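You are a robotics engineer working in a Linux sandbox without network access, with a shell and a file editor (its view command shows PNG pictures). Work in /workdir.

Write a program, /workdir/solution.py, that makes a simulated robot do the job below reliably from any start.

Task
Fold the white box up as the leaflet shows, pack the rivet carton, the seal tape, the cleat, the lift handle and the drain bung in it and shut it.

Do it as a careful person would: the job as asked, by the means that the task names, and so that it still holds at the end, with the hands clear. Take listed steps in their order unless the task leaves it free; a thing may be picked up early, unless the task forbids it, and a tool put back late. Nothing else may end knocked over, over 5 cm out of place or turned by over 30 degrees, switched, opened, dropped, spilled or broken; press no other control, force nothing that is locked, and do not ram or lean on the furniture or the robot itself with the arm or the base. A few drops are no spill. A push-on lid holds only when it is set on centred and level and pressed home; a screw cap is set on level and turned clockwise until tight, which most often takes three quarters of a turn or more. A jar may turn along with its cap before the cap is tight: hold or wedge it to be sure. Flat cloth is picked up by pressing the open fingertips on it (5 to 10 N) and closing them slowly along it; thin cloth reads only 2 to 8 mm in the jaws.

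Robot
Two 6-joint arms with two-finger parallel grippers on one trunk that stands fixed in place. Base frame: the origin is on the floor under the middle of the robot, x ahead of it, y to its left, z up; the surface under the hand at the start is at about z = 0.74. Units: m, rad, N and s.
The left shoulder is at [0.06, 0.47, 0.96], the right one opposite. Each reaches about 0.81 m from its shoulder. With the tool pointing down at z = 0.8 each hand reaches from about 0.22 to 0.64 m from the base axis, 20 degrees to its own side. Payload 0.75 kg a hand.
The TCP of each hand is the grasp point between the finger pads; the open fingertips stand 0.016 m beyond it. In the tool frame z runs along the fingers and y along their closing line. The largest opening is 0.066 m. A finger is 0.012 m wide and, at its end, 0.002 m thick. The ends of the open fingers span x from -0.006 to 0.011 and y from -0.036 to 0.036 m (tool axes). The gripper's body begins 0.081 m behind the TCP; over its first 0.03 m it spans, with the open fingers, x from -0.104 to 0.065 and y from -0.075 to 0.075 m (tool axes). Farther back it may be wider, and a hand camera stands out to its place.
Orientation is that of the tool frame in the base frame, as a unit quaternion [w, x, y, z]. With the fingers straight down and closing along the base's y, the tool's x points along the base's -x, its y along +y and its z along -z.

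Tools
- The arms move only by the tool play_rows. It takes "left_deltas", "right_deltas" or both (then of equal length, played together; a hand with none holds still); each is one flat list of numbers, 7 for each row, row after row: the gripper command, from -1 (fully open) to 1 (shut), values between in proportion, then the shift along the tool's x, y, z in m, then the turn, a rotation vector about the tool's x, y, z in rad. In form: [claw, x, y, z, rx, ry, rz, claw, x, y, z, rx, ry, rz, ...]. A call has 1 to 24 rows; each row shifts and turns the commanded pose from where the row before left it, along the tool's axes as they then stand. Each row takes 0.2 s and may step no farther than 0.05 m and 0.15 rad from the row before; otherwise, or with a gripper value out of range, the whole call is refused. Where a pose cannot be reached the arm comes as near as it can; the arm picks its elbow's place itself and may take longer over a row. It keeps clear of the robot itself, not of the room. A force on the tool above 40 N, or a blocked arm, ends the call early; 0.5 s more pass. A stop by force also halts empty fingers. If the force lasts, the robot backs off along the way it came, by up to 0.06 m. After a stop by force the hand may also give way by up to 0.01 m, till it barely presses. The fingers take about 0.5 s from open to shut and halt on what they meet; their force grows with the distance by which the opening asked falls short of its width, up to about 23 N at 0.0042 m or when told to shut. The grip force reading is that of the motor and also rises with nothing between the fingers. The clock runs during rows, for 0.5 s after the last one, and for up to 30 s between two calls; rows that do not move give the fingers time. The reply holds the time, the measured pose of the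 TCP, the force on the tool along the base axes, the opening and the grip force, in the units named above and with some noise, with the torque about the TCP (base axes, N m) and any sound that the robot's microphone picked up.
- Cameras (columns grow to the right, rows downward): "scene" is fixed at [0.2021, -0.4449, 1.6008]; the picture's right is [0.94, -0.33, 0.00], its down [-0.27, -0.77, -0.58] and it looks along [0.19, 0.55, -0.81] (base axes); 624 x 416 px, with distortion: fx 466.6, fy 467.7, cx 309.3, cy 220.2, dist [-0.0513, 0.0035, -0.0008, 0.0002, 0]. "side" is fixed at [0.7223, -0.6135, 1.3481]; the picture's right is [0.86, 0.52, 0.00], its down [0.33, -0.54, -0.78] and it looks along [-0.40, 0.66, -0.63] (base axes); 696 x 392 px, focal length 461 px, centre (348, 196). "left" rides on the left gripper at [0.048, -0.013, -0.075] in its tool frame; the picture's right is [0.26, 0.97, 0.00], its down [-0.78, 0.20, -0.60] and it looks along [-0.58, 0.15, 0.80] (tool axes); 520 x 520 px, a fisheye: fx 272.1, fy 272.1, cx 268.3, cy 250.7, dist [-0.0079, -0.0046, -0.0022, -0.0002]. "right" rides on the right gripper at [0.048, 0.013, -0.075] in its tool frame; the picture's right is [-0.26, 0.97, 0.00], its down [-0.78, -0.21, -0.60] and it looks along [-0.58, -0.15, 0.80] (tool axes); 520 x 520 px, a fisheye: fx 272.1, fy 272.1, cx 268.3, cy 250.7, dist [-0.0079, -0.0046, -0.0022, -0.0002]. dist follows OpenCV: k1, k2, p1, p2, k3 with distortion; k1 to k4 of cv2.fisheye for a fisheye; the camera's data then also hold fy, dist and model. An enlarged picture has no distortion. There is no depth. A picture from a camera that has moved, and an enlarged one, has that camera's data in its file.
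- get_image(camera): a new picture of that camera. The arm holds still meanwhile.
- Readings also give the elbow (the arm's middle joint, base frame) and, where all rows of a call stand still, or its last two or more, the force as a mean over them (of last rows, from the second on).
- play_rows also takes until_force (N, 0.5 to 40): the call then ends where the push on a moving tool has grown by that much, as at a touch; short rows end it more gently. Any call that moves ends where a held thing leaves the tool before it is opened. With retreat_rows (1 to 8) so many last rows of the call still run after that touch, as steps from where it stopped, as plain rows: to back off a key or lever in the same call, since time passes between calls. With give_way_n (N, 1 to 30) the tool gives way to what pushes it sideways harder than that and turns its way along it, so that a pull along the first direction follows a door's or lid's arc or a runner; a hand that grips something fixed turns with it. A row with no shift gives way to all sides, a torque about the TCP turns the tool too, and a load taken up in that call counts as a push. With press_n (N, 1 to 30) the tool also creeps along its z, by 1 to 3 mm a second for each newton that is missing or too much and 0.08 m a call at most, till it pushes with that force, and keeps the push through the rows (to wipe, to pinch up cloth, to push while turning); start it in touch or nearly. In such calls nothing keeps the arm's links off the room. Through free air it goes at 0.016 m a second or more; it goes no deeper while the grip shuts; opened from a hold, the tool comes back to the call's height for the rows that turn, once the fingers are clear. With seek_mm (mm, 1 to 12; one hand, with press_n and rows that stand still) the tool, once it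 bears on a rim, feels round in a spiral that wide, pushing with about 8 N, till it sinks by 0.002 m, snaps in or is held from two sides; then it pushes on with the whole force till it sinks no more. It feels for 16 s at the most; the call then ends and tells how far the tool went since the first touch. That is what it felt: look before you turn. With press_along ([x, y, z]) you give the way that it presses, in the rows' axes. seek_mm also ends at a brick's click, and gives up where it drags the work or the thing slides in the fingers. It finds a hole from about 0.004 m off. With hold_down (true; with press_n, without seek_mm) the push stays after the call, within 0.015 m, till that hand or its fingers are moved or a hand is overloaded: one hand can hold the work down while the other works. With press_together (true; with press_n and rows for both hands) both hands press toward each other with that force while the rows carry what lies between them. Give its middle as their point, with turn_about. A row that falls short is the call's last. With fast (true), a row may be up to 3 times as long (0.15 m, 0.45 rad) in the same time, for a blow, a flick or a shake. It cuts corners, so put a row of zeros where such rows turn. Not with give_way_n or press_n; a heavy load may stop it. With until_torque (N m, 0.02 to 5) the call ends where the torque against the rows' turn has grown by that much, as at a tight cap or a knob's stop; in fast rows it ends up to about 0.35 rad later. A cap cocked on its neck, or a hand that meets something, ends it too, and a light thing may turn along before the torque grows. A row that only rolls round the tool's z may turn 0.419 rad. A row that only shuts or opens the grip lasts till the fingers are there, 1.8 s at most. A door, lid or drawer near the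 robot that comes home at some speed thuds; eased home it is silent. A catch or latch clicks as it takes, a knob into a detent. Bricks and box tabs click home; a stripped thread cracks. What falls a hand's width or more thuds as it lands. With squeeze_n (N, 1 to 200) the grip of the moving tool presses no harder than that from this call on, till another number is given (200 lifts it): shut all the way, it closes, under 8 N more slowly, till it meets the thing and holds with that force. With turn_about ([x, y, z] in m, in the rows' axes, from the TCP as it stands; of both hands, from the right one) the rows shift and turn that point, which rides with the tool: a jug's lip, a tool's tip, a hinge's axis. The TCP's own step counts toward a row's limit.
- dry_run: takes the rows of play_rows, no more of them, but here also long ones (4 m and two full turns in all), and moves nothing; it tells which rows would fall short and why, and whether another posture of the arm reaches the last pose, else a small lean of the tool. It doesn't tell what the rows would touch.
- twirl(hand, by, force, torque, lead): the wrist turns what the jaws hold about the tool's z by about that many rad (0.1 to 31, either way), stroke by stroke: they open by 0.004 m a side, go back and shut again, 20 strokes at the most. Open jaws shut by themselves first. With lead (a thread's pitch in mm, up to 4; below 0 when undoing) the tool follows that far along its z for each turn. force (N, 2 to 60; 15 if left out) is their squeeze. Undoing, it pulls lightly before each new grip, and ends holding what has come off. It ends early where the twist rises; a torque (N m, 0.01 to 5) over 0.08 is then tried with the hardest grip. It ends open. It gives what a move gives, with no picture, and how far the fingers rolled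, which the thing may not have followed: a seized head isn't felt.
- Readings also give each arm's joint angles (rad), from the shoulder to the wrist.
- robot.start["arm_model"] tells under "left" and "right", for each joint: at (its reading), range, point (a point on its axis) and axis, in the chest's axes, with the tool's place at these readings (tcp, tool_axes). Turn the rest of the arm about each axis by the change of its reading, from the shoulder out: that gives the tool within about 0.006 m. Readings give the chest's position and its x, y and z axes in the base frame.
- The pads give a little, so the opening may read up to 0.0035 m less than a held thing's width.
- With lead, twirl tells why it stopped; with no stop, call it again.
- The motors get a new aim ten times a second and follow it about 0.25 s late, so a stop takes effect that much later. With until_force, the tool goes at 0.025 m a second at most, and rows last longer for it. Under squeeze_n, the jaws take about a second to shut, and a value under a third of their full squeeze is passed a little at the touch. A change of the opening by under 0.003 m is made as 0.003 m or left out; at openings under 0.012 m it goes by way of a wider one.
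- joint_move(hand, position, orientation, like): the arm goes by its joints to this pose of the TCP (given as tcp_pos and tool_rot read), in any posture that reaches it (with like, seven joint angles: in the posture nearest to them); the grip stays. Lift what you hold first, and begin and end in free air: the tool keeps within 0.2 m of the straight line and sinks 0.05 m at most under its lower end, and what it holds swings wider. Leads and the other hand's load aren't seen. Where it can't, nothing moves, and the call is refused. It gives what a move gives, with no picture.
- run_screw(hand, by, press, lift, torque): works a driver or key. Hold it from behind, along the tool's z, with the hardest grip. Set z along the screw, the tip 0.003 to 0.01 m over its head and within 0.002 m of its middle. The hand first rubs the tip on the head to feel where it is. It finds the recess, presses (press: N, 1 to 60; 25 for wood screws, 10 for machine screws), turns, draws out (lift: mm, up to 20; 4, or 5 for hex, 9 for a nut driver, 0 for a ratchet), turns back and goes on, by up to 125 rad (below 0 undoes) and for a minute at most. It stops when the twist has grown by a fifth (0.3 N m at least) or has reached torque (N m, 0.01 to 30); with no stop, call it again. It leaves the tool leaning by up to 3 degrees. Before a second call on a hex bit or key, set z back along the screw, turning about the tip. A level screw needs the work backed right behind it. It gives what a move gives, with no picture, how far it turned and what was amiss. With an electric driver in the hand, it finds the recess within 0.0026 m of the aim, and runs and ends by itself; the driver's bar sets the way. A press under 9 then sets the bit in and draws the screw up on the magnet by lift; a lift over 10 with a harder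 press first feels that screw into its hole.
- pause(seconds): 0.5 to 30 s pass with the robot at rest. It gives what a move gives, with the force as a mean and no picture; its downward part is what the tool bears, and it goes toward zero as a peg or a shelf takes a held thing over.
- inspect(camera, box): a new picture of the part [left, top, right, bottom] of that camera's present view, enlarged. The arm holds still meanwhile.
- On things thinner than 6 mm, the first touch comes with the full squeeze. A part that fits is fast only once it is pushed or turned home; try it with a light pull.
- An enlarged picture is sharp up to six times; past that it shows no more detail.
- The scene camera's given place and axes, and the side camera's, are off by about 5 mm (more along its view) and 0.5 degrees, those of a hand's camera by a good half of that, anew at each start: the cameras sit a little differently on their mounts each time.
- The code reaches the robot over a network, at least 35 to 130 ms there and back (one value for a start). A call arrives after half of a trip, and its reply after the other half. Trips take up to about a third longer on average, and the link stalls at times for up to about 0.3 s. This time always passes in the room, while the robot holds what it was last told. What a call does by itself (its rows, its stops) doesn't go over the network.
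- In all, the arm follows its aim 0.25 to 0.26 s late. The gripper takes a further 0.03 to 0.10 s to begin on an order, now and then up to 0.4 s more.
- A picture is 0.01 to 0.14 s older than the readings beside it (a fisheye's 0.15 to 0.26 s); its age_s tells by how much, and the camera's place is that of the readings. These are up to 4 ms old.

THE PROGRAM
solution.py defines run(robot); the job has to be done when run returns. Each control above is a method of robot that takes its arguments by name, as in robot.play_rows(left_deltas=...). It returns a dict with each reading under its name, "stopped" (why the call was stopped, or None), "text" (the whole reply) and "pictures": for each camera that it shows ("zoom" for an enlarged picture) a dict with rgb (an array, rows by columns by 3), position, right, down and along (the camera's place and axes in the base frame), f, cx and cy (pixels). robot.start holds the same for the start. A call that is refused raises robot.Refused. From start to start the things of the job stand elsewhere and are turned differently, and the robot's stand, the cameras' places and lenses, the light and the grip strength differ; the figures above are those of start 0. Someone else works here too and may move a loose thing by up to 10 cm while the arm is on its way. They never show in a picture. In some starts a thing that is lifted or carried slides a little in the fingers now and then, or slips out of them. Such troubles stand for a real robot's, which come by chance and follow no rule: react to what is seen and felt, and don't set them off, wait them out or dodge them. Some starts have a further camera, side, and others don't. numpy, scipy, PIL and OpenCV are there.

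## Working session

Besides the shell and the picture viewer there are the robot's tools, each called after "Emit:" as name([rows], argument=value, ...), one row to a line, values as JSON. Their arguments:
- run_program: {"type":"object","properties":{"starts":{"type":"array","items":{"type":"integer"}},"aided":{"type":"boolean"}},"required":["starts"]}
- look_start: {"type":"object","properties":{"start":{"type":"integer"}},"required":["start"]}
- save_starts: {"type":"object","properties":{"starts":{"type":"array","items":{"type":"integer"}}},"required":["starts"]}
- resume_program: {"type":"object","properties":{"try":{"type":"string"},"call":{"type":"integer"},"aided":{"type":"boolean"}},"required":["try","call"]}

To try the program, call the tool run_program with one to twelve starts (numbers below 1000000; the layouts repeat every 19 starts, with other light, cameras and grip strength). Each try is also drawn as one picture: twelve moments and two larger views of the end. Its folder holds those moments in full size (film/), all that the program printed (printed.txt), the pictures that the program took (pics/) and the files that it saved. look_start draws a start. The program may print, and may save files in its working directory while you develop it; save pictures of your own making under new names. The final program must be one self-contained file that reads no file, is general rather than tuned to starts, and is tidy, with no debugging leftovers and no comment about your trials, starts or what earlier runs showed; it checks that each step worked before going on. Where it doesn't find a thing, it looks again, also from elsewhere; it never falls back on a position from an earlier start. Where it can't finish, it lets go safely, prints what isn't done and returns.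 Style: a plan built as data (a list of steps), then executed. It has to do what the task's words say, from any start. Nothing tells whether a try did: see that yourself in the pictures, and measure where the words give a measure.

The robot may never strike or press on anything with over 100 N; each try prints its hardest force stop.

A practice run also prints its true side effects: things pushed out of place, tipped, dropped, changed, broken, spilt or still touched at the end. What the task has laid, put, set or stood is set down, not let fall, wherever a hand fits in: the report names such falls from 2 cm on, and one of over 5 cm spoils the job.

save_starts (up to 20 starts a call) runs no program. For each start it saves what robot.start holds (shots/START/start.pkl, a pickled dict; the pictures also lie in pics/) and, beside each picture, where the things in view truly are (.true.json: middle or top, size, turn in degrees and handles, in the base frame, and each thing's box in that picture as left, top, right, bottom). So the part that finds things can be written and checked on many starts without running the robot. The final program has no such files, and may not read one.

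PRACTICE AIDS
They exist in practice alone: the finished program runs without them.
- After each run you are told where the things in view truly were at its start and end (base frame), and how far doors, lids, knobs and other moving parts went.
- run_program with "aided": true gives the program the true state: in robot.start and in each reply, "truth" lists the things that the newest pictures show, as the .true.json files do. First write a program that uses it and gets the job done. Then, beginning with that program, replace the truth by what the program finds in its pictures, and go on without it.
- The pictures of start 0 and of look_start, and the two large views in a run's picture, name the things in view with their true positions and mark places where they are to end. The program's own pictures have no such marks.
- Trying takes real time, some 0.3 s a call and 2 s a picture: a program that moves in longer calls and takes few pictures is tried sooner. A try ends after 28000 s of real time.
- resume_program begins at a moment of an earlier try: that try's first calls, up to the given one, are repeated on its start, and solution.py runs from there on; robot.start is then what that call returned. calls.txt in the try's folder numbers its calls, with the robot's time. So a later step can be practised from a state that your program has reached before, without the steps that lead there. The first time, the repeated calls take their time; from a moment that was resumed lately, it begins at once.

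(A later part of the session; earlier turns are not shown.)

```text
truly, parts that move: white box right back ear turns from 90 (shut) to 0 (open) degrees: 0 at the start, -29.5 to 153.4 on the way, 89.4 at the end; white box back wall turns from 90 (shut) to 0 (open) degrees: -0 at the start, -1.5 to 90.5 on the way, 87.5 at the end; white box right side turns from 90 (shut) to 0 (open) degrees: 0 at the start, 0 to 148.8 on the way, 89.7 at the end; white box left back ear turns from 90 (shut) to 0 (open) degrees: 0 at the start, -43.3 to 155.3 on the way, 89.4 at the end; white box left lid wing turns from 90 (shut) to 0 (open) degrees: 0 at the start, 0 to 165.3 on the way, 94.9 at the end; white box lid turns from 90 (shut) to 0 (open) degrees: 0 at the start, -6.9 to 94.2 on the way, 94.2 at the end; white box right lid wing turns from 90 (shut) to 0 (open) degrees: 0 at the start, -0.1 to 165.8 on the way, 94 at the end; white box left side turns from 90 (shut) to 0 (open) degrees: 0 at the start, 0 to 152.8 on the way, 89.7 at the end
Done: find the blank and the things
Done: fold the far side up
Done: fold the near side up
Done: fold the near back ear in
Done: fold the far back ear in
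Done: fold the far front ear in
Done: fold the near front ear in
Done: raise the front wall
Done: roll the inner wall over
Done: press the tabs home
Done: lift the lid off the table
Done: fold the far wing
Done: crease the far wing
Done: fold the near wing
Done: crease the near wing (attempt 3)
Done: fold the flap
Done: bring the tray near the things
Done: pack the rivet carton
Done: pack the seal tape
Done: pack the cleat
Done: pack the lift handle
Done: pack the drain bung
Done: shut the lid
Done: take the hands away

start 371: the program ran to its end; ended at 976 s after 524 calls; force stops 0; side effects: none; picture: runs/133_start371/film.png
truly, at the start (base frame, m): white box middle [0.361, 0.203, 0.741], turned 33.0 degrees; rivet carton middle [0.633, -0.126, 0.75], turned 114.0 degrees; white box inside top [0.36, 0.205, 0.743], turned 33.0 degrees; seal tape middle [0.407, -0.085, 0.749], turned -85.0 degrees; cleat middle [0.513, -0.008, 0.749], turned 67.0 degrees; lift handle middle [0.262, -0.1, 0.75], turned -104.0 degrees; drain bung middle [0.391, -0.158, 0.75], turned -30.0 degrees; lamp rocker middle [0.37, -0.33, 0.759], turned -87.0 degrees; voltmeter middle [0.455, -0.345, 0.754], turned -86.0 degrees; white box left side middle [0.255, 0.135, 0.741], turned to 0.0 degrees (shut 90.0, open 0.0); white box front wall middle [0.416, 0.118, 0.741], turned to -0.0 degrees (shut 90.0, open 0.0); white box left front ear middle [0.31, 0.049, 0.741], turned to -0.0 degrees (shut 90.0, open 0.0); white box wall top middle [0.431, 0.095, 0.741], turned to -0.0 degrees (shut 90.0, open 0.0); lamp rocker middle [0.37, -0.386, 0.759], turned -94.0 degrees; white box inner wall middle [0.445, 0.071, 0.741], turned to -0.0 degrees (shut 90.0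, open 0.0); cube relay middle [0.53, -0.355, 0.758], turned -85.0 degrees
truly, at the end (base frame, m): white box middle [0.33, 0.089, 0.741], turned -2.0 degrees; rivet carton middle [0.362, 0.091, 0.753], turned -90.0 degrees; white box inside top [0.331, 0.09, 0.743], turned -2.0 degrees; seal tape middle [0.308, 0.064, 0.752], turned 155.0 degrees; cleat middle [0.268, 0.088, 0.752], turned 87.0 degrees; lift handle middle [0.399, 0.089, 0.753], turned 88.0 degrees; drain bung middle [0.309, 0.121, 0.753], turned 88.0 degrees; lamp rocker middle [0.37, -0.386, 0.759], turned -94.0 degrees; lamp rocker middle [0.37, -0.442, 0.759], turned -88.0 degrees; lamp rocker middle [0.37, -0.33, 0.759], turned -87.0 degrees; horn rocker middle [0.37, -0.498, 0.759], turned -92.0 degrees; power outlet barrel middle [0.455, -0.42, 0.76], turned -90.0 degrees; voltmeter middle [0.455, -0.345, 0.754], turned -86.0 degrees; main switch grip middle [0.455, -0.488, 0.756], turned -96.0 degrees; cube relay middle [0.53, -0.421, 0.758], turned -93.0 degrees; cube relay middle [0.53, -0.355, 0.758], turned -85.0 degrees
truly, parts that move: white box left side turns from 90 (shut) to 0 (open) degrees: 0 at the start, 0 to 148.5 on the way, 89.6 at the end; white box front wall turns from 90 (shut) to 0 (open) degrees: -0 at the start, -2.9 to 90.5 on the way, 89.4 at the end; white box left front ear turns from 90 (shut) to 0 (open) degrees: -0 at the start, -28 to 152.7 on the way, 89.6 at the end; white box wall top turns from 90 (shut) to 0 (open) degrees: -0 at the start, -0.1 to 97.5 on the way, 90.5 at the end; white box inner wall turns from 90 (shut) to 0 (open) degrees: -0 at the start, -0 to 109.9 on the way, 88.7 at the end; white box lid turns from 90 (shut) to 0 (open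) degrees: -0 at the start, -6.5 to 93.6 on the way, 93.6 at the end; white box lid flap turns from 90 (shut) to 0 (open) degrees: 0 at the start, -14 to 117.8 on the way, 86.1 at the end; white box right lid wing turns from 90 (shut) to 0 (open) degrees: 0 at the start, 0 to 166 on the way, 94.7 at the end
Done: find the blank and the things
Done: fold the far side up
Done: fold the near side up
Done: fold the near back ear in
Done: fold the far back ear in
Done: fold the far front ear in
Done: fold the near front ear in
Done: raise the front wall
Done: roll the inner wall over
Done: press the tabs home
Done: lift the lid off the table
Done: fold the far wing
Done: crease the far wing
Done: fold the near wing
Done: crease the near wing
Done: fold the flap
Done: bring the tray near the things
Done: pack the rivet carton
Done: pack the seal tape
Done: pack the cleat
Done: pack the lift handle
Done: pack the drain bung
Done: shut the lid
Done: take the hands away

start 372: the program ran to its end; ended at 1048 s after 572 calls; force stops 1, the hardest at 40 N; side effects: none; picture: runs/133_start372/film.png
truly, at the start (base frame, m): white box middle [0.436, 0.242, 0.741], turned 36.0 degrees; rivet carton middle [0.559, 0.044, 0.75], turned -89.0 degrees; white box inside top [0.435, 0.244, 0.743], turned 36.0 degrees; seal tape middle [0.622, -0.07, 0.749], turned -14.0 degrees; cleat middle [0.489, -0.026, 0.749], turned 74.0 degrees; lift handle middle [0.269, 0.052, 0.75], turned -88.0 degrees; drain bung middle [0.295, -0.041, 0.75], turned -7.0 degrees; white box back wall middle [0.376, 0.324, 0.741], turned to -0.0 degrees (shut 90.0, open 0.0); white box lid middle [0.319, 0.401, 0.741], turned to 0.0 degrees (shut 90.0, open 0.0); white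 box left back ear middle [0.275, 0.249, 0.741], turned to 0.0 degrees (shut 90.0, open 0.0); white box right back ear middle [0.478, 0.398, 0.741], turned to 0.0 degrees (shut 90.0, open 0.0); white box left side middle [0.334, 0.168, 0.741], turned to 0.0 degrees (shut 90.0, open 0.0); white box right side middle [0.538, 0.317, 0.741], turned to 0.0 degrees (shut 90.0, open 0.0); white box left lid wing middle [0.224, 0.335, 0.741], turned to 0.0 degrees (shut 90.0, open 0.0); white box right lid wing middle [0.411, 0.472, 0.741], turned to 0.0 degrees (shut 90.0, open 0.0); white box front wall middle [0.496, 0.161, 0.741], turned to -0.0 degrees (shut 90.0, open 0.0)
truly, at the end (base frame, m): white box middle [0.389, 0.162, 0.741], turned 16.0 degrees; rivet carton middle [0.42, 0.171, 0.753], turned 107.0 degrees; white box inside top [0.388, 0.164, 0.743], turned 16.0 degrees; seal tape middle [0.368, 0.135, 0.752], turned -29.0 degrees; cleat middle [0.489, -0.026, 0.749], turned 74.0 degrees; lift handle middle [0.264, 0.038, 0.75], turned -83.0 degrees; drain bung middle [0.295, -0.041, 0.75], turned -7.0 degrees; white box lid flap middle [0.329, 0.373, 0.883], turned to 66.2 degrees (shut 90.0, open 0.0); white box left lid wing middle [0.252, 0.29, 0.835], turned to 92.1 degrees (shut 90.0, open 0.0); white box lid middle [0.342, 0.325, 0.818], turned to -0.1 degrees (shut 90.0, open 0.0); white box right lid wing middle [0.437, 0.342, 0.835], turned to 94.1 degrees (shut 90.0, open 0.0); horn rocker middle [0.37, -0.398, 0.759], turned -92.0 degrees; lamp rocker middle [0.37, -0.342, 0.759], turned -88.0 degrees; lamp rocker middle [0.37, -0.286, 0.759], turned -94.0 degrees; main switch grip middle [0.455, -0.388, 0.756], turned -96.0 degrees; lamp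 rocker middle [0.37, -0.23, 0.759], turned -87.0 degrees
truly, parts that move: white box back wall turns from 90 (shut) to 0 (open) degrees: -0 at the start, -1 to 40.1 on the way, 39.6 at the end; white box lid turns from 90 (shut) to 0 (open) degrees: 0 at the start, -5.5 to 13.4 on the way, -0.1 at the end; white box left back ear turns from 90 (shut) to 0 (open) degrees: 0 at the start, -31.9 to 156 on the way, 87 at the end; white box right back ear turns from 90 (shut) to 0 (open) degrees: 0 at the start, -20.2 to 152.9 on the way, 85.3 at the end; white box left side turns from 90 (shut) to 0 (open) degrees: 0 at the start, 0 to 149.6 on the way, 89.5 at the end; white box right side turns from 90 (shut) to 0 (open) degrees: 0 at the start, 0 to 145.2 on the way, 89.3 at the end; white box left lid wing turns from 90 (shut) to 0 (open) degrees: 0 at the start, -0.7 to 162.8 on the way, 92.1 at the end; white box right lid wing turns from 90 (shut) to 0 (open) degrees: 0 at the start, 0 to 164.9 on the way, 94.1 at the end
Done: find the blank and the things
Done: fold the far side up
Done: fold the near side up
Done: fold the near back ear in
Done: fold the far back ear in
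Done: fold the far front ear in
Done: fold the near front ear in
Done: raise the front wall
Done: roll the inner wall over
Done: press the tabs home
Done: lift the lid off the table
Done: fold the far wing
Done: crease the far wing
Done: fold the near wing
Done: crease the near wing
Done: fold the flap
Done: bring the tray near the things
Done: pack the rivet carton
Could not pack the seal tape: the seal tape was not found.
Not done: pack the seal tape; pack the cleat; pack the lift handle; pack the drain bung; shut the lid; take the hands away

start 373: the program ran to its end; ended at 910 s after 502 calls; force stops 0; side effects: none; picture: runs/133_start373/film.png
truly, at the start (base frame, m): white box middle [0.414, 0.212, 0.741], turned 1.0 degrees; rivet carton middle [0.304, -0.219, 0.75], turned -29.0 degrees; white box inside top [0.414, 0.214, 0.743], turned 1.0 degrees; seal tape middle [0.539, -0.081, 0.749], turned -146.0 degrees; cleat middle [0.554, -0.271, 0.749], turned 38.0 degrees; lift handle middle [0.353, -0.049, 0.75], turned 119.0 degrees; drain bung middle [0.443, -0.11, 0.75], turned -19.0 degrees; white box left front ear middle [0.29, 0.107, 0.741], turned to -0.0 degrees (shut 90.0, open 0.0); white box front wall middle [0.416, 0.111, 0.741], turned to -0.0 degrees (shut 90.0, open 0.0); white box wall top middle [0.417, 0.083, 0.741], turned to -0.0 degrees (shut 90.0, open 0.0); white box left side middle [0.288, 0.21, 0.741], turned to 0.0 degrees (shut 90.0, open 0.0); white box inner wall middle [0.418, 0.056, 0.741], turned to -0.0 degrees (shut 90.0, open 0.0); lamp rocker middle [0.37, -0.33, 0.759], turned -87.0 degrees; white box left back ear middle [0.286, 0.311, 0.741], turned to 0.0 degrees (shut 90.0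, open 0.0); white box back wall middle [0.412, 0.314, 0.741], turned to -0.0 degrees (shut 90.0, open 0.0); white box right front ear middle [0.542, 0.113, 0.741], turned to -0.0 degrees (shut 90.0, open 0.0)
truly, at the end (base frame, m): white box middle [0.346, 0.1, 0.741], turned -10.0 degrees; rivet carton middle [0.373, 0.092, 0.753], turned -99.0 degrees; white box inside top [0.347, 0.102, 0.743], turned -10.0 degrees; seal tape middle [0.317, 0.074, 0.752], turned -135.0 degrees; cleat middle [0.283, 0.111, 0.752], turned -99.0 degrees; lift handle middle [0.413, 0.088, 0.753], turned 80.0 degrees; drain bung middle [0.327, 0.131, 0.753], turned 81.0 degrees; lamp rocker middle [0.37, -0.386, 0.759], turned -94.0 degrees; lamp rocker middle [0.37, -0.442, 0.759], turned -88.0 degrees; lamp rocker middle [0.37, -0.33, 0.759], turned -87.0 degrees; horn rocker middle [0.37, -0.498, 0.759], turned -92.0 degrees; power outlet barrel middle [0.455, -0.42, 0.76], turned -90.0 degrees; voltmeter middle [0.455, -0.345, 0.754], turned -86.0 degrees; main switch grip middle [0.455, -0.488, 0.756], turned -96.0 degrees; white box left back ear middle [0.286, 0.185, 0.766], turned to 89.4 degrees (shut 90.0, open 0.0); cube relay middle [0.53, -0.421, 0.758], turned -93.0 degrees
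truly, parts that move: white box left front ear turns from 90 (shut) to 0 (open) degrees: -0 at the start, -35.8 to 152 on the way, 89.6 at the end; white box front wall turns from 90 (shut) to 0 (open) degrees: -0 at the start, -3.2 to 90.5 on the way, 89.4 at the end; white box wall top turns from 90 (shut) to 0 (open) degrees: -0 at the start, -0.1 to 97.4 on the way, 87.9 at the end; white box left side turns from 90 (shut) to 0 (open) degrees: 0 at the start, 0 to 150.7 on the way, 89.9 at the end; white box inner wall turns from 90 (shut) to 0 (open) degrees: -0 at the start, -0 to 109.7 on the way, 91.3 at the end; white box left back ear turns from 90 (shut) to 0 (open) degrees: 0 at the start, -36.2 to 155.1 on the way, 89.4 at the end; white box back wall turns from 90 (shut) to 0 (open) degrees: -0 at the start, -1 to 90.5 on the way, 87.6 at the end; white box right front ear turns from 90 (shut) to 0 (open) degrees: -0 at the start, -27.8 to 152.7 on the way, 89.6 at the end
Done: find the blank and the things
Done: fold the far side up
Done: fold the near side up
Done: fold the near back ear in
Done: fold the far back ear in
Done: fold the far front ear in
Done: fold the near front ear in
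Done: raise the front wall
Done: roll the inner wall over
Done: press the tabs home
Done: lift the lid off the table
Done: fold the far wing
Done: crease the far wing
Done: fold the near wing
Done: crease the near wing
Done: fold the flap
Done: bring the tray near the things
Done: pack the rivet carton
Done: pack the seal tape
Done: pack the cleat
Done: pack the lift handle
Done: pack the drain bung
Done: shut the lid
Done: take the hands away

start 374: the program ran to its end; ended at 918 s after 523 calls; force stops 0; side effects: none; picture: runs/133_start374/film.png
truly, at the start (base frame, m): white box middle [0.35, 0.149, 0.741], turned -11.0 degrees; rivet carton middle [0.335, -0.312, 0.75], turned -141.0 degrees; white box inside top [0.35, 0.15, 0.743], turned -11.0 degrees; seal tape middle [0.479, -0.23, 0.749], turned 99.0 degrees; cleat middle [0.541, -0.03, 0.749], turned -68.0 degrees; lift handle middle [0.427, -0.1, 0.75], turned 81.0 degrees; drain bung middle [0.326, -0.186, 0.75], turned -30.0 degrees; lamp rocker middle [0.32, -0.38, 0.759], turned -87.0 degrees; voltmeter middle [0.405, -0.395, 0.754], turned -86.0 degrees; white box front wall middle [0.331, 0.049, 0.741], turned to -0.0 degrees (shut 90.0, open 0.0); white box wall top middle [0.326, 0.022, 0.741], turned to -0.0 degrees (shut 90.0, open 0.0); white box inner wall middle [0.321, -0.005, 0.741], turned to -0.0 degrees (shut 90.0, open 0.0); lamp rocker middle [0.32, -0.436, 0.759], turned -94.0 degrees; white box left front ear middle [0.207, 0.072, 0.741], turned to -0.0 degrees (shut 90.0, open 0.0); cube relay middle [0.48, -0.405, 0.758], turned -85.0 degrees; power outlet barrel middle [0.405, -0.47, 0.76], turned -90.0 degrees
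truly, at the end (base frame, m): white box middle [0.336, 0.07, 0.741], turned -3.0 degrees; rivet carton middle [0.365, 0.073, 0.753], turned 88.0 degrees; white box inside top [0.336, 0.072, 0.743], turned -3.0 degrees; cleat middle [0.27, 0.074, 0.752], turned -92.0 degrees; lift handle middle [0.404, 0.067, 0.753], turned 88.0 degrees; drain bung middle [0.317, 0.102, 0.753], turned 87.0 degrees; lamp rocker middle [0.32, -0.38, 0.759], turned -87.0 degrees; lamp rocker middle [0.32, -0.436, 0.759], turned -94.0 degrees; lamp rocker middle [0.32, -0.492, 0.759], turned -88.0 degrees; voltmeter middle [0.405, -0.395, 0.754], turned -86.0 degrees; power outlet barrel middle [0.405, -0.47, 0.76], turned -90.0 degrees; horn rocker middle [0.32, -0.548, 0.759], turned -92.0 degrees; main switch grip middle [0.405, -0.538, 0.756], turned -96.0 degrees; cube relay middle [0.48, -0.405, 0.758], turned -85.0 degrees; cube relay middle [0.48, -0.471, 0.758], turned -93.0 degrees; white box left back ear middle [0.266, 0.148, 0.766], turned to 89.4 degrees (shut 90.0, open 0.0)
truly, parts that move: white box front wall turns from 90 (shut) to 0 (open) degrees: -0 at the start, -2.2 to 90.9 on the way, 89.4 at the end; white box wall top turns from 90 (shut) to 0 (open) degrees: -0 at the start, -0.1 to 97.4 on the way, 90.8 at the end; white box inner wall turns from 90 (shut) to 0 (open) degrees: -0 at the start, -0 to 110.1 on the way, 88.4 at the end; white box left front ear turns from 90 (shut) to 0 (open) degrees: -0 at the start, -27 to 153.1 on the way, 89.6 at the end; white box left lid wing turns from 90 (shut) to 0 (open) degrees: 0 at the start, 0 to 164.5 on the way, 93.1 at the end; white box back wall turns from 90 (shut) to 0 (open) degrees: -0 at the start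, -1.1 to 90.5 on the way, 87.5 at the end; white box lid turns from 90 (shut) to 0 (open) degrees: 0 at the start, -5.1 to 93.5 on the way, 93.5 at the end; white box left back ear turns from 90 (shut) to 0 (open) degrees: 0 at the start, -27.3 to 154.3 on the way, 89.4 at the end
Done: find the blank and the things
Done: fold the far side up
Done: fold the near side up
Done: fold the near back ear in
Done: fold the far back ear in
Done: fold the far front ear in
Done: fold the near front ear in
Done: raise the front wall
Done: roll the inner wall over
Done: press the tabs home
Done: lift the lid off the table
Done: fold the far wing
Done: crease the far wing
Done: fold the near wing
Done: crease the near wing
Done: fold the flap
Done: bring the tray near the things
Done: pack the rivet carton
Done: pack the seal tape
Done: pack the cleat
Done: pack the lift handle
Done: pack the drain bung
Done: shut the lid
Done: take the hands away

start 375: the program ran to its end; ended at 1031 s after 564 calls; force stops 0; side effects: none; picture: runs/133_start375/film.png
truly, at the start (base frame, m): white box middle [0.423, 0.274, 0.741], turned -19.0 degrees; rivet carton middle [0.64, 0.09, 0.75], turned 65.0 degrees; white box inside top [0.423, 0.276, 0.743], turned -19.0 degrees; seal tape middle [0.5, 0.009, 0.749], turned 42.0 degrees; cleat middle [0.401, -0.061, 0.749], turned -170.0 degrees; lift handle middle [0.431, -0.177, 0.75], turned 175.0 degrees; drain bung middle [0.539, -0.12, 0.75], turned -26.0 degrees; white box back wall middle [0.455, 0.37, 0.741], turned to -0.0 degrees (shut 90.0, open 0.0); lamp rocker middle [0.42, -0.23, 0.759], turned -87.0 degrees; white box left side middle [0.303, 0.315, 0.741], turned to 0.0 degrees (shut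 90.0, open 0.0); white box left back ear middle [0.336, 0.41, 0.741], turned to 0.0 degrees (shut 90.0, open 0.0); white box front wall middle [0.39, 0.178, 0.741], turned to -0.0 degrees (shut 90.0, open 0.0); white box right side middle [0.542, 0.234, 0.741], turned to 0.0 degrees (shut 90.0, open 0.0); white box right back ear middle [0.574, 0.33, 0.741], turned to 0.0 degrees (shut 90.0, open 0.0); white box wall top middle [0.382, 0.152, 0.741], turned to -0.0 degrees (shut 90.0, open 0.0); white box lid middle [0.486, 0.461, 0.741], turned to 0.0 degrees (shut 90.0, open 0.0)
truly, at the end (base frame, m): white box middle [0.349, 0.095, 0.741], turned -12.0 degrees; rivet carton middle [0.377, 0.09, 0.753], turned 79.0 degrees; white box inside top [0.35, 0.097, 0.743], turned -12.0 degrees; seal tape middle [0.322, 0.076, 0.752], turned 150.0 degrees; cleat middle [0.286, 0.107, 0.752], turned -102.0 degrees; lift handle middle [0.416, 0.079, 0.753], turned 78.0 degrees; drain bung middle [0.337, 0.126, 0.753], turned 78.0 degrees; horn rocker middle [0.42, -0.398, 0.759], turned -92.0 degrees; lamp rocker middle [0.42, -0.342, 0.759], turned -88.0 degrees; lamp rocker middle [0.42, -0.286, 0.759], turned -94.0 degrees; lamp rocker middle [0.42, -0.23, 0.759], turned -87.0 degrees; main switch grip middle [0.505, -0.388, 0.756], turned -96.0 degrees; power outlet barrel middle [0.505, -0.32, 0.76], turned -90.0 degrees; white box left back ear middle [0.292, 0.183, 0.766], turned to 89.4 degrees (shut 90.0, open 0.0); white box back wall middle [0.366, 0.171, 0.766], turned to 87.5 degrees (shut 90.0, open 0.0); voltmeter middle [0.505, -0.245, 0.754], turned -86.0 degrees
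truly, parts that move: white box back wall turns from 90 (shut) to 0 (open) degrees: -0 at the start, -1.6 to 90.5 on the way, 87.5 at the end; white box left side turns from 90 (shut) to 0 (open) degrees: 0 at the start, 0 to 150.4 on the way, 89.5 at the end; white box left back ear turns from 90 (shut) to 0 (open) degrees: 0 at the start, -35 to 154.9 on the way, 89.4 at the end; white box front wall turns from 90 (shut) to 0 (open) degrees: -0 at the start, -2.6 to 90.6 on the way, 89.4 at the end; white box right side turns from 90 (shut) to 0 (open) degrees: 0 at the start, 0 to 145.3 on the way, 89.7 at the end; white box right back ear turns from 90 (shut) to 0 (open) degrees: 0 at the start, -20.3 to 153.4 on the way, 90.1 at the end; white box wall top turns from 90 (shut) to 0 (open) degrees: -0 at the start, -0.1 to 97.4 on the way, 89.7 at the end; white box lid turns from 90 (shut) to 0 (open) degrees: 0 at the start, -6.1 to 93.5 on the way, 93.5 at the end
Done: find the blank and the things
Done: fold the far side up
Done: fold the near side up
Done: fold the near back ear in
Done: fold the far back ear in
Done: fold the far front ear in
Done: fold the near front ear in
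Done: raise the front wall
Done: roll the inner wall over
Done: press the tabs home
Done: lift the lid off the table
Done: fold the far wing
Done: crease the far wing
Done: fold the near wing
Done: crease the near wing
Done: fold the flap
Done: bring the tray near the things
Done: pack the rivet carton
Done: pack the seal tape
Done: pack the cleat
Done: pack the lift handle
Done: pack the drain bung
Done: shut the lid
Done: take the hands away

start 376: the program ran to its end; ended at 970 s after 545 calls; force stops 0; side effects: none; picture: runs/133_start376/film.png
truly, at the start (base frame, m): white box middle [0.329, 0.251, 0.741], turned 28.0 degrees; rivet carton middle [0.441, -0.058, 0.75], turned -123.0 degrees; white box inside top [0.328, 0.252, 0.743], turned 28.0 degrees; seal tape middle [0.401, -0.154, 0.749], turned -178.0 degrees; cleat middle [0.583, -0.077, 0.749], turned 124.0 degrees; lift handle middle [0.28, -0.141, 0.75], turned -32.0 degrees; drain bung middle [0.281, -0.037, 0.75], turned 15.0 degrees; white box front wall middle [0.376, 0.161, 0.741], turned to -0.0 degrees (shut 90.0, open 0.0); white box wall top middle [0.389, 0.136, 0.741], turned to -0.0 degrees (shut 90.0, open 0.0); white box inner wall middle [0.401, 0.112, 0.741], turned to -0.0 degrees (shut 90.0, open 0.0); white box right side middle [0.44, 0.31, 0.741], turned to 0.0 degrees (shut 90.0, open 0.0); white box back wall middle [0.281, 0.34, 0.741], turned to -0.0 degrees (shut 90.0, open 0.0); white box left side middle [0.217, 0.192, 0.741], turned to 0.0 degrees (shut 90.0, open 0.0); white box right front ear middle [0.488, 0.219, 0.741], turned to -0.0 degrees (shut 90.0, open 0.0); white box left front ear middle [0.265, 0.101, 0.741], turned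 to -0.0 degrees (shut 90.0, open 0.0); leaflet middle [0.617, 0.235, 0.873], turned -85.0 degrees
truly, at the end (base frame, m): white box middle [0.344, 0.104, 0.741], turned -12.0 degrees; rivet carton middle [0.373, 0.095, 0.753], turned -98.0 degrees; white box inside top [0.345, 0.106, 0.743], turned -12.0 degrees; seal tape middle [0.317, 0.084, 0.752], turned -116.0 degrees; cleat middle [0.282, 0.115, 0.752], turned 81.0 degrees; lift handle middle [0.41, 0.089, 0.753], turned -101.0 degrees; drain bung middle [0.328, 0.135, 0.753], turned 79.0 degrees; lamp rocker middle [0.32, -0.392, 0.759], turned -88.0 degrees; horn rocker middle [0.32, -0.448, 0.759], turned -92.0 degrees; lamp rocker middle [0.32, -0.336, 0.759], turned -94.0 degrees; lamp rocker middle [0.32, -0.28, 0.759], turned -87.0 degrees; power outlet barrel middle [0.405, -0.37, 0.76], turned -90.0 degrees; main switch grip middle [0.405, -0.438, 0.756], turned -96.0 degrees; voltmeter middle [0.405, -0.295, 0.754], turned -86.0 degrees; cube relay middle [0.48, -0.371, 0.758], turned -93.0 degrees; cube relay middle [0.48, -0.305, 0.758], turned -85.0 degrees
truly, parts that move: white box front wall turns from 90 (shut) to 0 (open) degrees: -0 at the start, -2.3 to 90.6 on the way, 89.4 at the end; white box wall top turns from 90 (shut) to 0 (open) degrees: -0 at the start, -0.1 to 97.4 on the way, 88 at the end; white box inner wall turns from 90 (shut) to 0 (open) degrees: -0 at the start, -0 to 110 on the way, 91.1 at the end; white box right side turns from 90 (shut) to 0 (open) degrees: 0 at the start, -0.1 to 152.5 on the way, 89.9 at the end; white box back wall turns from 90 (shut) to 0 (open) degrees: -0 at the start, -1 to 90.5 on the way, 87.6 at the end; white box left side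 turns from 90 (shut) to 0 (open) degrees: 0 at the start, 0 to 150.3 on the way, 89.7 at the end; white box right front ear turns from 90 (shut) to 0 (open) degrees: -0 at the start, -42.2 to 152.4 on the way, 89.6 at the end; white box left front ear turns from 90 (shut) to 0 (open) degrees: -0 at the start, -34.3 to 153.8 on the way, 89.6 at the end
Done: find the blank and the things
Done: fold the far side up
Done: fold the near side up
Done: fold the near back ear in
Done: fold the far back ear in
Done: fold the far front ear in
Done: fold the near front ear in
Done: raise the front wall
Done: roll the inner wall over
Done: press the tabs home
Done: lift the lid off the table
Done: fold the far wing
Done: crease the far wing
Done: fold the near wing
Done: crease the near wing
Done: fold the flap
Done: bring the tray near the things
Done: pack the rivet carton
Done: pack the seal tape
Done: pack the cleat
Done: pack the lift handle
Done: pack the drain bung
Done: shut the lid (attempt 2)
Done: take the hands away

start 378: the program ran to its end; ended at 824 s after 471 calls; force stops 0; side effects: none; picture: runs/133_start378/film.png
truly, at the start (base frame, m): white box middle [0.331, 0.182, 0.741], turned 34.0 degrees; rivet carton middle [0.511, -0.04, 0.75], turned 90.0 degrees; white box inside top [0.33, 0.183, 0.743], turned 34.0 degrees; seal tape middle [0.504, -0.235, 0.749], turned 27.0 degrees; cleat middle [0.569, -0.125, 0.749], turned 178.0 degrees; lift handle middle [0.417, -0.062, 0.75], turned 60.0 degrees; drain bung middle [0.411, -0.205, 0.75], turned -23.0 degrees; white box front wall middle [0.387, 0.098, 0.741], turned to -0.0 degrees (shut 90.0, open 0.0); white box right side middle [0.436, 0.252, 0.741], turned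 to 0.0 degrees (shut 90.0, open 0.0); white box wall top middle [0.403, 0.074, 0.741], turned to -0.0 degrees (shut 90.0, open 0.0); white box right front ear middle [0.493, 0.167, 0.741], turned to -0.0 degrees (shut 90.0, open 0.0); white box back wall middle [0.275, 0.266, 0.741], turned to -0.0 degrees (shut 90.0, open 0.0); white box inner wall middle [0.418, 0.052, 0.741], turned to -0.0 degrees (shut 90.0, open 0.0); white box right back ear middle [0.38, 0.336, 0.741], turned to 0.0 degrees (shut 90.0, open 0.0); white box left side middle [0.226, 0.111, 0.741], turned to 0.0 degrees (shut 90.0, open 0.0); white box left front ear middle [0.283, 0.026, 0.741], turned to -0.0 degrees (shut 90.0, open 0.0)
truly, at the end (base frame, m): white box middle [0.35, 0.097, 0.741], turned -9.0 degrees; rivet carton middle [0.376, 0.094, 0.753], turned 81.0 degrees; white box inside top [0.35, 0.099, 0.743], turned -9.0 degrees; lift handle middle [0.416, 0.088, 0.753], turned 81.0 degrees; lamp rocker middle [0.32, -0.386, 0.759], turned -94.0 degrees; lamp rocker middle [0.32, -0.442, 0.759], turned -88.0 degrees; lamp rocker middle [0.32, -0.33, 0.759], turned -87.0 degrees; horn rocker middle [0.32, -0.498, 0.759], turned -92.0 degrees; power outlet barrel middle [0.405, -0.42, 0.76], turned -90.0 degrees; voltmeter middle [0.405, -0.345, 0.754], turned -86.0 degrees; main switch grip middle [0.405, -0.488, 0.756], turned -96.0 degrees; cube relay middle [0.48, -0.421, 0.758], turned -93.0 degrees; cube relay middle [0.48, -0.355, 0.758], turned -85.0 degrees; white box back wall middle [0.362, 0.174, 0.766], turned to 87.6 degrees (shut 90.0, open 0.0); white box left lid wing middle [0.256, 0.117, 0.769], turned to 93.9 degrees (shut 90.0, open 0.0); white box left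 side middle [0.25, 0.114, 0.766], turned to 89.7 degrees (shut 90.0, open 0.0)
truly, parts that move: white box front wall turns from 90 (shut) to 0 (open) degrees: -0 at the start, -1.2 to 90.5 on the way, 89.4 at the end; white box right side turns from 90 (shut) to 0 (open) degrees: 0 at the start, 0 to 153.8 on the way, 89.8 at the end; white box wall top turns from 90 (shut) to 0 (open) degrees: -0 at the start, -0.1 to 97.2 on the way, 91.8 at the end; white box right front ear turns from 90 (shut) to 0 (open) degrees: -0 at the start, -46.2 to 152 on the way, 89.6 at the end; white box back wall turns from 90 (shut) to 0 (open) degrees: -0 at the start, -1 to 90.5 on the way, 87.6 at the end; white box inner wall turns from 90 (shut) to 0 (open) degrees: -0 at the start, -0 to 111.6 on the way, 87.3 at the end; white box right back ear turns from 90 (shut) to 0 (open) degrees: 0 at the start, -46.6 to 151.9 on the way, 90 at the end; white box left side turns from 90 (shut) to 0 (open) degrees: 0 at the start, 0 to 148.7 on the way, 89.7 at the end
Done: find the blank and the things
Done: fold the far side up
Done: fold the near side up
Done: fold the near back ear in
Done: fold the far back ear in
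Done: fold the far front ear in
Done: fold the near front ear in
Done: raise the front wall
Done: roll the inner wall over
Done: press the tabs home
Done: lift the lid off the table
Done: fold the far wing
Done: crease the far wing
Done: fold the near wing
Done: crease the near wing
Done: fold the flap
Done: bring the tray near the things
Done: pack the rivet carton
Done: pack the seal tape
Done: pack the cleat
Done: pack the lift handle
Done: pack the drain bung
Done: shut the lid
Done: take the hands away

start 381: the program ran to its end; ended at 909 s after 520 calls; force stops 0; side effects: none; picture: runs/133_start381/film.png
truly, at the start (base frame, m): white box middle [0.31, 0.175, 0.741], turned -1.0 degrees; rivet carton middle [0.394, -0.08, 0.75], turned -134.0 degrees; white box inside top [0.31, 0.177, 0.743], turned -1.0 degrees; seal tape middle [0.524, -0.23, 0.749], turned -107.0 degrees; cleat middle [0.368, -0.257, 0.749], turned 150.0 degrees; lift handle middle [0.513, -0.061, 0.75], turned 115.0 degrees; drain bung middle [0.295, -0.109, 0.75], turned 32.0 degrees; white box front wall middle [0.308, 0.074, 0.741], turned to -0.0 degrees (shut 90.0, open 0.0); white box wall top middle [0.307, 0.046, 0.741], turned to -0.0 degrees (shut 90.0, open 0.0); white box right side middle [0.436, 0.173, 0.741], turned to 0.0 degrees (shut 90.0, open 0.0); white box inner wall middle [0.307, 0.019, 0.741], turned to -0.0 degrees (shut 90.0, open 0.0); white box right front ear middle [0.434, 0.071, 0.741], turned to -0.0 degrees (shut 90.0, open 0.0); white box back wall middle [0.311, 0.277, 0.741], turned to -0.0 degrees (shut 90.0, open 0.0); white box left side middle [0.183, 0.178, 0.741], turned to 0.0 degrees (shut 90.0, open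 0.0); white box left front ear middle [0.182, 0.075, 0.741], turned to -0.0 degrees (shut 90.0, open 0.0); white box right back ear middle [0.437, 0.274, 0.741], turned to 0.0 degrees (shut 90.0, open 0.0)
truly, at the end (base frame, m): white box middle [0.318, 0.058, 0.741], turned 10.0 degrees; white box inside top [0.318, 0.06, 0.743], turned 10.0 degrees; seal tape middle [0.3, 0.031, 0.752], turned 137.0 degrees; cleat middle [0.255, 0.05, 0.752], turned -81.0 degrees; lift handle middle [0.378, 0.074, 0.75], turned 99.0 degrees; drain bung middle [0.294, 0.085, 0.753], turned 100.0 degrees; lamp rocker middle [0.37, -0.386, 0.759], turned -94.0 degrees; lamp rocker middle [0.37, -0.442, 0.759], turned -88.0 degrees; lamp rocker middle [0.37, -0.33, 0.759], turned -87.0 degrees; horn rocker middle [0.37, -0.498, 0.759], turned -92.0 degrees; power outlet barrel middle [0.455, -0.42, 0.76], turned -90.0 degrees; voltmeter middle [0.455, -0.345, 0.754], turned -86.0 degrees; main switch grip middle [0.455, -0.488, 0.756], turned -96.0 degrees; cube relay middle [0.53, -0.421, 0.758], turned -93.0 degrees; cube relay middle [0.53, -0.355, 0.758], turned -85.0 degrees; white box back wall middle [0.305, 0.135, 0.766], turned to 87.5 degrees (shut 90.0, open 0.0)
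truly, parts that move: white box front wall turns from 90 (shut) to 0 (open) degrees: -0 at the start, -2.3 to 90.9 on the way, 89.4 at the end; white box wall top turns from 90 (shut) to 0 (open) degrees: -0 at the start, -0.1 to 97.5 on the way, 89.3 at the end; white box right side turns from 90 (shut) to 0 (open) degrees: 0 at the start, 0 to 147.1 on the way, 89.9 at the end; white box inner wall turns from 90 (shut) to 0 (open) degrees: -0 at the start, -0 to 109.9 on the way, 89.9 at the end; white box right front ear turns from 90 (shut) to 0 (open) degrees: -0 at the start, -24.8 to 153.3 on the way, 89.6 at the end; white box back wall turns from 90 (shut) to 0 (open) degrees: -0 at the start, -1 to 90.5 on the way, 87.5 at the end; white box left side turns from 90 (shut) to 0 (open) degrees: 0 at the start, 0 to 147.6 on the way, 89.7 at the end; white box left front ear turns from 90 (shut) to 0 (open) degrees: -0 at the start, -26.2 to 152.9 on the way, 89.6 at the end
Done: find the blank and the things
Done: fold the far side up
Done: fold the near side up
Done: fold the near back ear in
Done: fold the far back ear in
Done: fold the far front ear in
Done: fold the near front ear in
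Done: raise the front wall
Done: roll the inner wall over
Done: press the tabs home
Done: lift the lid off the table
Done: fold the far wing
Done: crease the far wing
Done: fold the near wing
Done: crease the near wing
Done: fold the flap
Done: bring the tray near the things
Done: pack the rivet carton
Done: pack the seal tape
Done: pack the cleat
Done: pack the lift handle
Done: pack the drain bung
Done: shut the lid
Done: take the hands away

start 384: the program ran to its end; ended at 975 s after 552 calls; force stops 0; side effects: none; picture: runs/133_start384/film.png
truly, at the start (base frame, m): white box middle [0.484, 0.214, 0.741], turned 4.0 degrees; rivet carton middle [0.32, -0.048, 0.75], turned 129.0 degrees; white box inside top [0.484, 0.215, 0.743], turned 4.0 degrees; seal tape middle [0.55, -0.033, 0.749], turned 18.0 degrees; cleat middle [0.442, -0.042, 0.749], turned 28.0 degrees; lift handle middle [0.537, -0.129, 0.75], turned 99.0 degrees; drain bung middle [0.435, -0.125, 0.75], turned -22.0 degrees; lamp rocker middle [0.37, -0.23, 0.759], turned -87.0 degrees; voltmeter middle [0.455, -0.245, 0.754], turned -86.0 degrees; lamp rocker middle [0.37, -0.286, 0.759], turned -94.0 degrees; cube relay middle [0.53, -0.255, 0.758], turned -85.0 degrees; white box inner wall middle [0.495, 0.057, 0.741], turned to -0.0 degrees (shut 90.0, open 0.0); power outlet barrel middle [0.455, -0.32, 0.76], turned -90.0 degrees; lamp rocker middle [0.37, -0.342, 0.759], turned -88.0 degrees; white box left front ear middle [0.365, 0.103, 0.741], turned to -0.0 degrees (shut 90.0, open 0.0); white box wall top middle [0.493, 0.085, 0.741], turned to -0.0 degrees (shut 90.0, open 0.0)
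truly, at the end (base frame, m): white box middle [0.37, 0.124, 0.741], turned -1.0 degrees; rivet carton middle [0.401, 0.129, 0.753], turned 89.0 degrees; white box inside top [0.371, 0.126, 0.743], turned -1.0 degrees; seal tape middle [0.348, 0.094, 0.752], turned 57.0 degrees; cleat middle [0.308, 0.124, 0.752], turned 89.0 degrees; lift handle middle [0.437, 0.121, 0.753], turned -91.0 degrees; horn rocker middle [0.37, -0.398, 0.759], turned -92.0 degrees; lamp rocker middle [0.37, -0.342, 0.759], turned -88.0 degrees; lamp rocker middle [0.37, -0.286, 0.759], turned -94.0 degrees; main switch grip middle [0.455, -0.388, 0.756], turned -96.0 degrees; lamp rocker middle [0.37, -0.23, 0.759], turned -87.0 degrees; power outlet barrel middle [0.455, -0.32, 0.76], turned -90.0 degrees; white box left back ear middle [0.298, 0.199, 0.766], turned to 89.4 degrees (shut 90.0, open 0.0); voltmeter middle [0.455, -0.245, 0.754], turned -86.0 degrees; white box back wall middle [0.372, 0.202, 0.766], turned to 87.5 degrees (shut 90.0, open 0.0); cube relay middle [0.53, -0.321, 0.758], turned -93.0 degrees
truly, parts that move: white box inner wall turns from 90 (shut) to 0 (open) degrees: -0 at the start, -0 to 110 on the way, 90 at the end; white box left front ear turns from 90 (shut) to 0 (open) degrees: -0 at the start, -32.5 to 152.9 on the way, 89.6 at the end; white box wall top turns from 90 (shut) to 0 (open) degrees: -0 at the start, -0.1 to 97.4 on the way, 89.2 at the end; white box left lid wing turns from 90 (shut) to 0 (open) degrees: 0 at the start, 0 to 163.7 on the way, 92.6 at the end; white box left back ear turns from 90 (shut) to 0 (open) degrees: 0 at the start, -32.9 to 155.3 on the way, 89.4 at the end; white box back wall turns from 90 (shut)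 to 0 (open) degrees: -0 at the start, -1 to 90.5 on the way, 87.5 at the end; white box left side turns from 90 (shut) to 0 (open) degrees: 0 at the start, 0 to 149.7 on the way, 89.8 at the end; white box lid turns from 90 (shut) to 0 (open) degrees: 0 at the start, -3.3 to 93.6 on the way, 93.6 at the end
Done: find the blank and the things
Done: fold the far side up
Done: fold the near side up
Done: fold the near back ear in
Done: fold the far back ear in
Done: fold the far front ear in
Done: fold the near front ear in
Done: raise the front wall
Done: roll the inner wall over
Done: press the tabs home
Done: lift the lid off the table
Done: fold the far wing
Done: crease the far wing
Done: fold the near wing
Done: crease the near wing
Done: fold the flap
Done: bring the tray near the things
Done: pack the rivet carton
Done: pack the seal tape
Done: pack the cleat
Done: pack the lift handle
Done: pack the drain bung
Done: shut the lid
Done: take the hands away
```

```bash
cd /workdir && cmp solution.py /tmp/solution_132.py && rm -rf /tmp/dev_132 && cp -r dev /tmp/dev_132 && ls runs/133_start372/pics | grep png | tail -62 | tr '\n' ' '; echo; sed -n 455,510p runs/133_start372/calls.txt | tr '\n' ';' | sed 's/play_rows/p/g'; echo; sed -n '/    def row(self/,/    def past_deck/p;/    def guard/,/^def lean/p' solution.py; grep -n "^CARRY" solution.py
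```

```text
446_zoom.png 447_left.png 448_zoom.png 459_zoom.png 460_left.png 461_zoom.png 465_left.png 479_left.png 488_zoom.png 489_left.png 490_zoom.png 496_right.png 509_left.png 515_zoom.png 516_left.png 517_zoom.png 525_left.png 527_right.png 528_zoom.png 529_right.png 530_left.png 531_zoom.png 535_left.png 538_right.png 541_left.png 544_right.png 546_right.png 548_right.png 550_right.png 555_left.png 557_right.png 558_zoom.png 559_right.png 560_left.png 561_zoom.png 565_left.png 568_right.png 570_right.png 572_right.png 574_right.png 578_left.png 581_right.png 582_zoom.png 583_right.png 584_left.png 585_zoom.png 589_left.png 592_right.png 594_right.png 596_right.png 598_right.png 602_left.png 604_right.png 605_zoom.png 606_right.png 607_left.png 608_zoom.png 613_left.png 616_right.png 618_right.png 620_right.png 622_right.png 
455 819.7 s p;456 822.7 s p;457 825.2 s p;458 827.6 s p;459 833.2 s p;460 837.5 s p;461 837.6 s get_image;462 839.4 s p;463 840.7 s p;464 843.7 s p;465 845.2 s p;466 848.0 s p;467 848.1 s inspect;468 848.3 s get_image;469 848.4 s inspect;470 849.7 s p;471 850.5 s p;472 853.0 s p;473 853.9 s p;474 856.1 s p;475 859.8 s p;476 862.2 s p;477 862.3 s get_image;478 865.8 s p;479 865.9 s get_image;480 866.0 s inspect;481 866.2 s get_image;482 866.3 s get_image;483 866.4 s inspect;484 872.2 s p;485 875.2 s p;486 875.4 s get_image;487 880.0 s p;488 884.3 s p;489 884.4 s get_image;490 889.0 s p;491 892.6 s p;492 892.7 s get_image;493 896.6 s p;494 900.8 s p;495 901.0 s get_image;496 905.2 s p;497 905.4 s get_image;498 907.8 s p;499 907.9 s get_image;500 912.8 s p;501 912.9 s get_image;502 915.5 s p;503 918.2 s p;504 920.6 s p;505 920.7 s get_image;506 924.2 s p;507 924.3 s get_image;508 924.4 s inspect;509 924.6 s get_image;510 924.7 s get_image;
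    def row(self, hand, goal, last_q):
        """One row towards a goal, allowing for the joints' sag, friction and give."""
        q = self.joints_for(hand, goal.but(self.trim[hand]))
        self.slide[hand] = np.clip(self.slide[hand] + (q - last_q) / 0.003, -1, 1)
        load = COMPLIANCE * (goal.push @ jacobian(hand, q)[:3])
        step = inv(self.aims[hand]) @ fk(hand, q - sag(hand, q) + FRICTION * self.slide[hand] + load)
        shift, turn = step[:3, 3], rotv(step[:3, :3])
        shift, turn = shift / max(1, np.linalg.norm(shift) / 0.049), turn / max(1, np.linalg.norm(turn) / 0.149)
        self.aims[hand] = self.aims[hand] @ pose(shift, rotm(turn))
        return [float(np.clip(1 - 2 * goal.gap / OPEN, -1, 1)), *shift.tolist(), *turn.tolist()], q

    def move(self, speed=0.1, rest=0, trims=None, squeeze=200, **paths):
        """Lead the hands through their goals together."""
        todo = self.stations({h: p if isinstance(p, list) else [p] for h, p in paths.items()}, speed)
        todo += todo[-1:] * rest
        q = {h: self.joints_for(h, self.goal[h].but(self.trim[h])) for h in paths}
        for h in paths:
            angles = np.array([q[h]] + [self.joints_for(h, station[h]) for station in todo])
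            if np.abs(np.diff(angles, axis=0)).max() > 2:
                raise Trouble(f"the {h} wrist cannot turn that far")
        self.guard(todo)
        self.trim.update(trims or {})
        while todo:
            rows, done = {h + "_deltas": [] for h in paths}, min(len(todo), 24)
            for station, h in itertools.product(todo[:done], paths):
                row, q[h] = self.row(h, station[h], q[h])
                rows[h + "_deltas"] += row
            self.reply = self.robot.play_rows(squeeze_n=squeeze, **rows)
            self.clicks += self.reply["text"].count("click")
            stop = self.reply["stopped"] or "out of reach" in self.reply["text"] and "a hand could not reach"
            if stop:
                self.aims = {h: fk(h, self.joints(h) - sag(h, self.joints(h))) for h in HANDS}
                self.goal.update({h: self.here(h) for h in paths})
                if "left the tool" not in stop:
                    raise Trouble(stop)
                self.lost_at = self.goal[next(iter(paths))].p
                done = int(re.search(r"row (\d+)|$", stop).group(1) or done)
            self.goal.update(todo[done - 1])
            todo = todo[done:]

    def past_deck(self, hand, goal):
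    def guard(self, stations):
        """Refuse a move that would lead into the table, the deck or the other arm."""
        now = self.rooms(**self.goal)
        for station in stations[::-2]:
            for kind, room in self.rooms(**self.goal | station).items():
                if room < min(TOUCHING.get(kind.split()[-1], -1), now[kind] - 0.002):
                    raise Trouble(f"no room ({kind})")


# ---------------------------------------------------------------- the hands' moves, in the box's own axes
SIDES = {-1: "near", 1: "far"}
CARRY = 0.085


def lean(degrees, heading):
1183:CARRY = 0.085
```

```bash
cd /workdir && P=runs/133_start372/pics; python3 dev/mont.py 4 420 $P/496_right.png $P/509_left.png $P/515_zoom.png $P/516_left.png $P/517_zoom.png $P/528_zoom.png $P/529_right.png $P/530_left.png
```

```text
(no output)
```

View /workdir/pics/a.png

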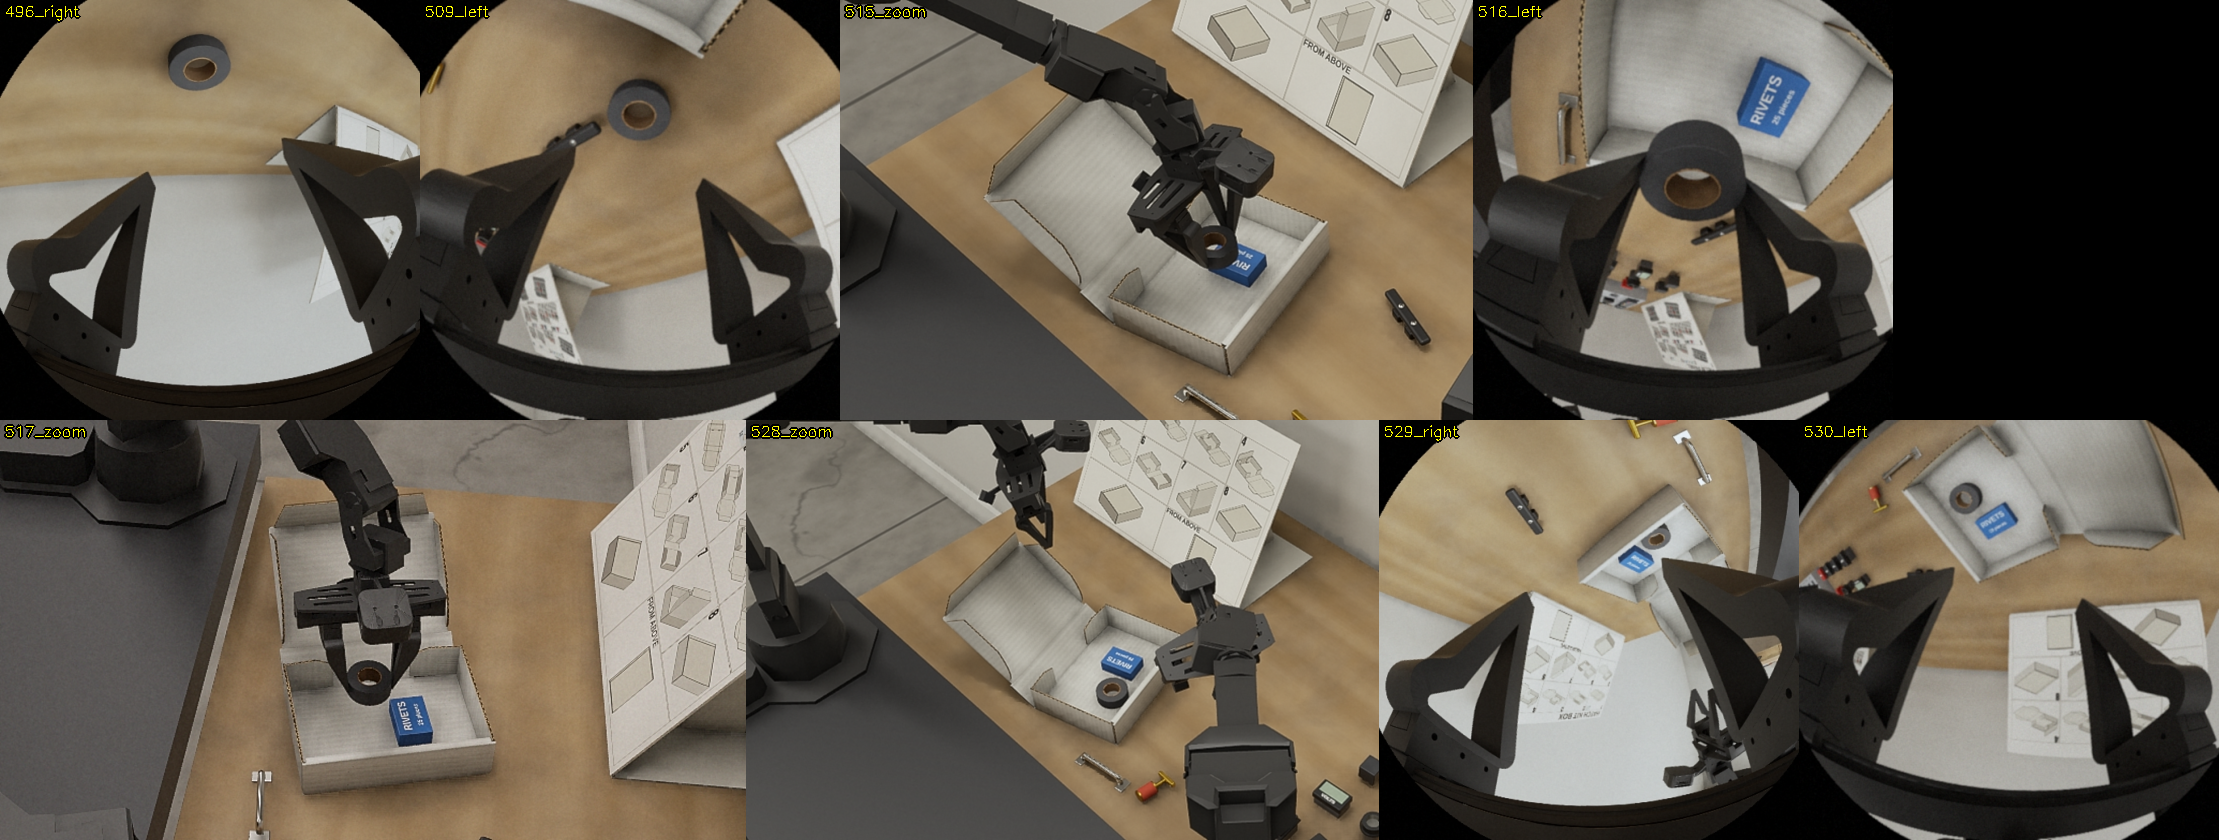

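```bash
cd /workdir && cat > solution.py <<'EOF'
def run(robot):
    print(robot.start.get("stopped"))
    print("\n".join(l for l in robot.start["text"].split("\n") if not l.startswith(("right", "chest"))))
EOF
```

```text
(no output)
```

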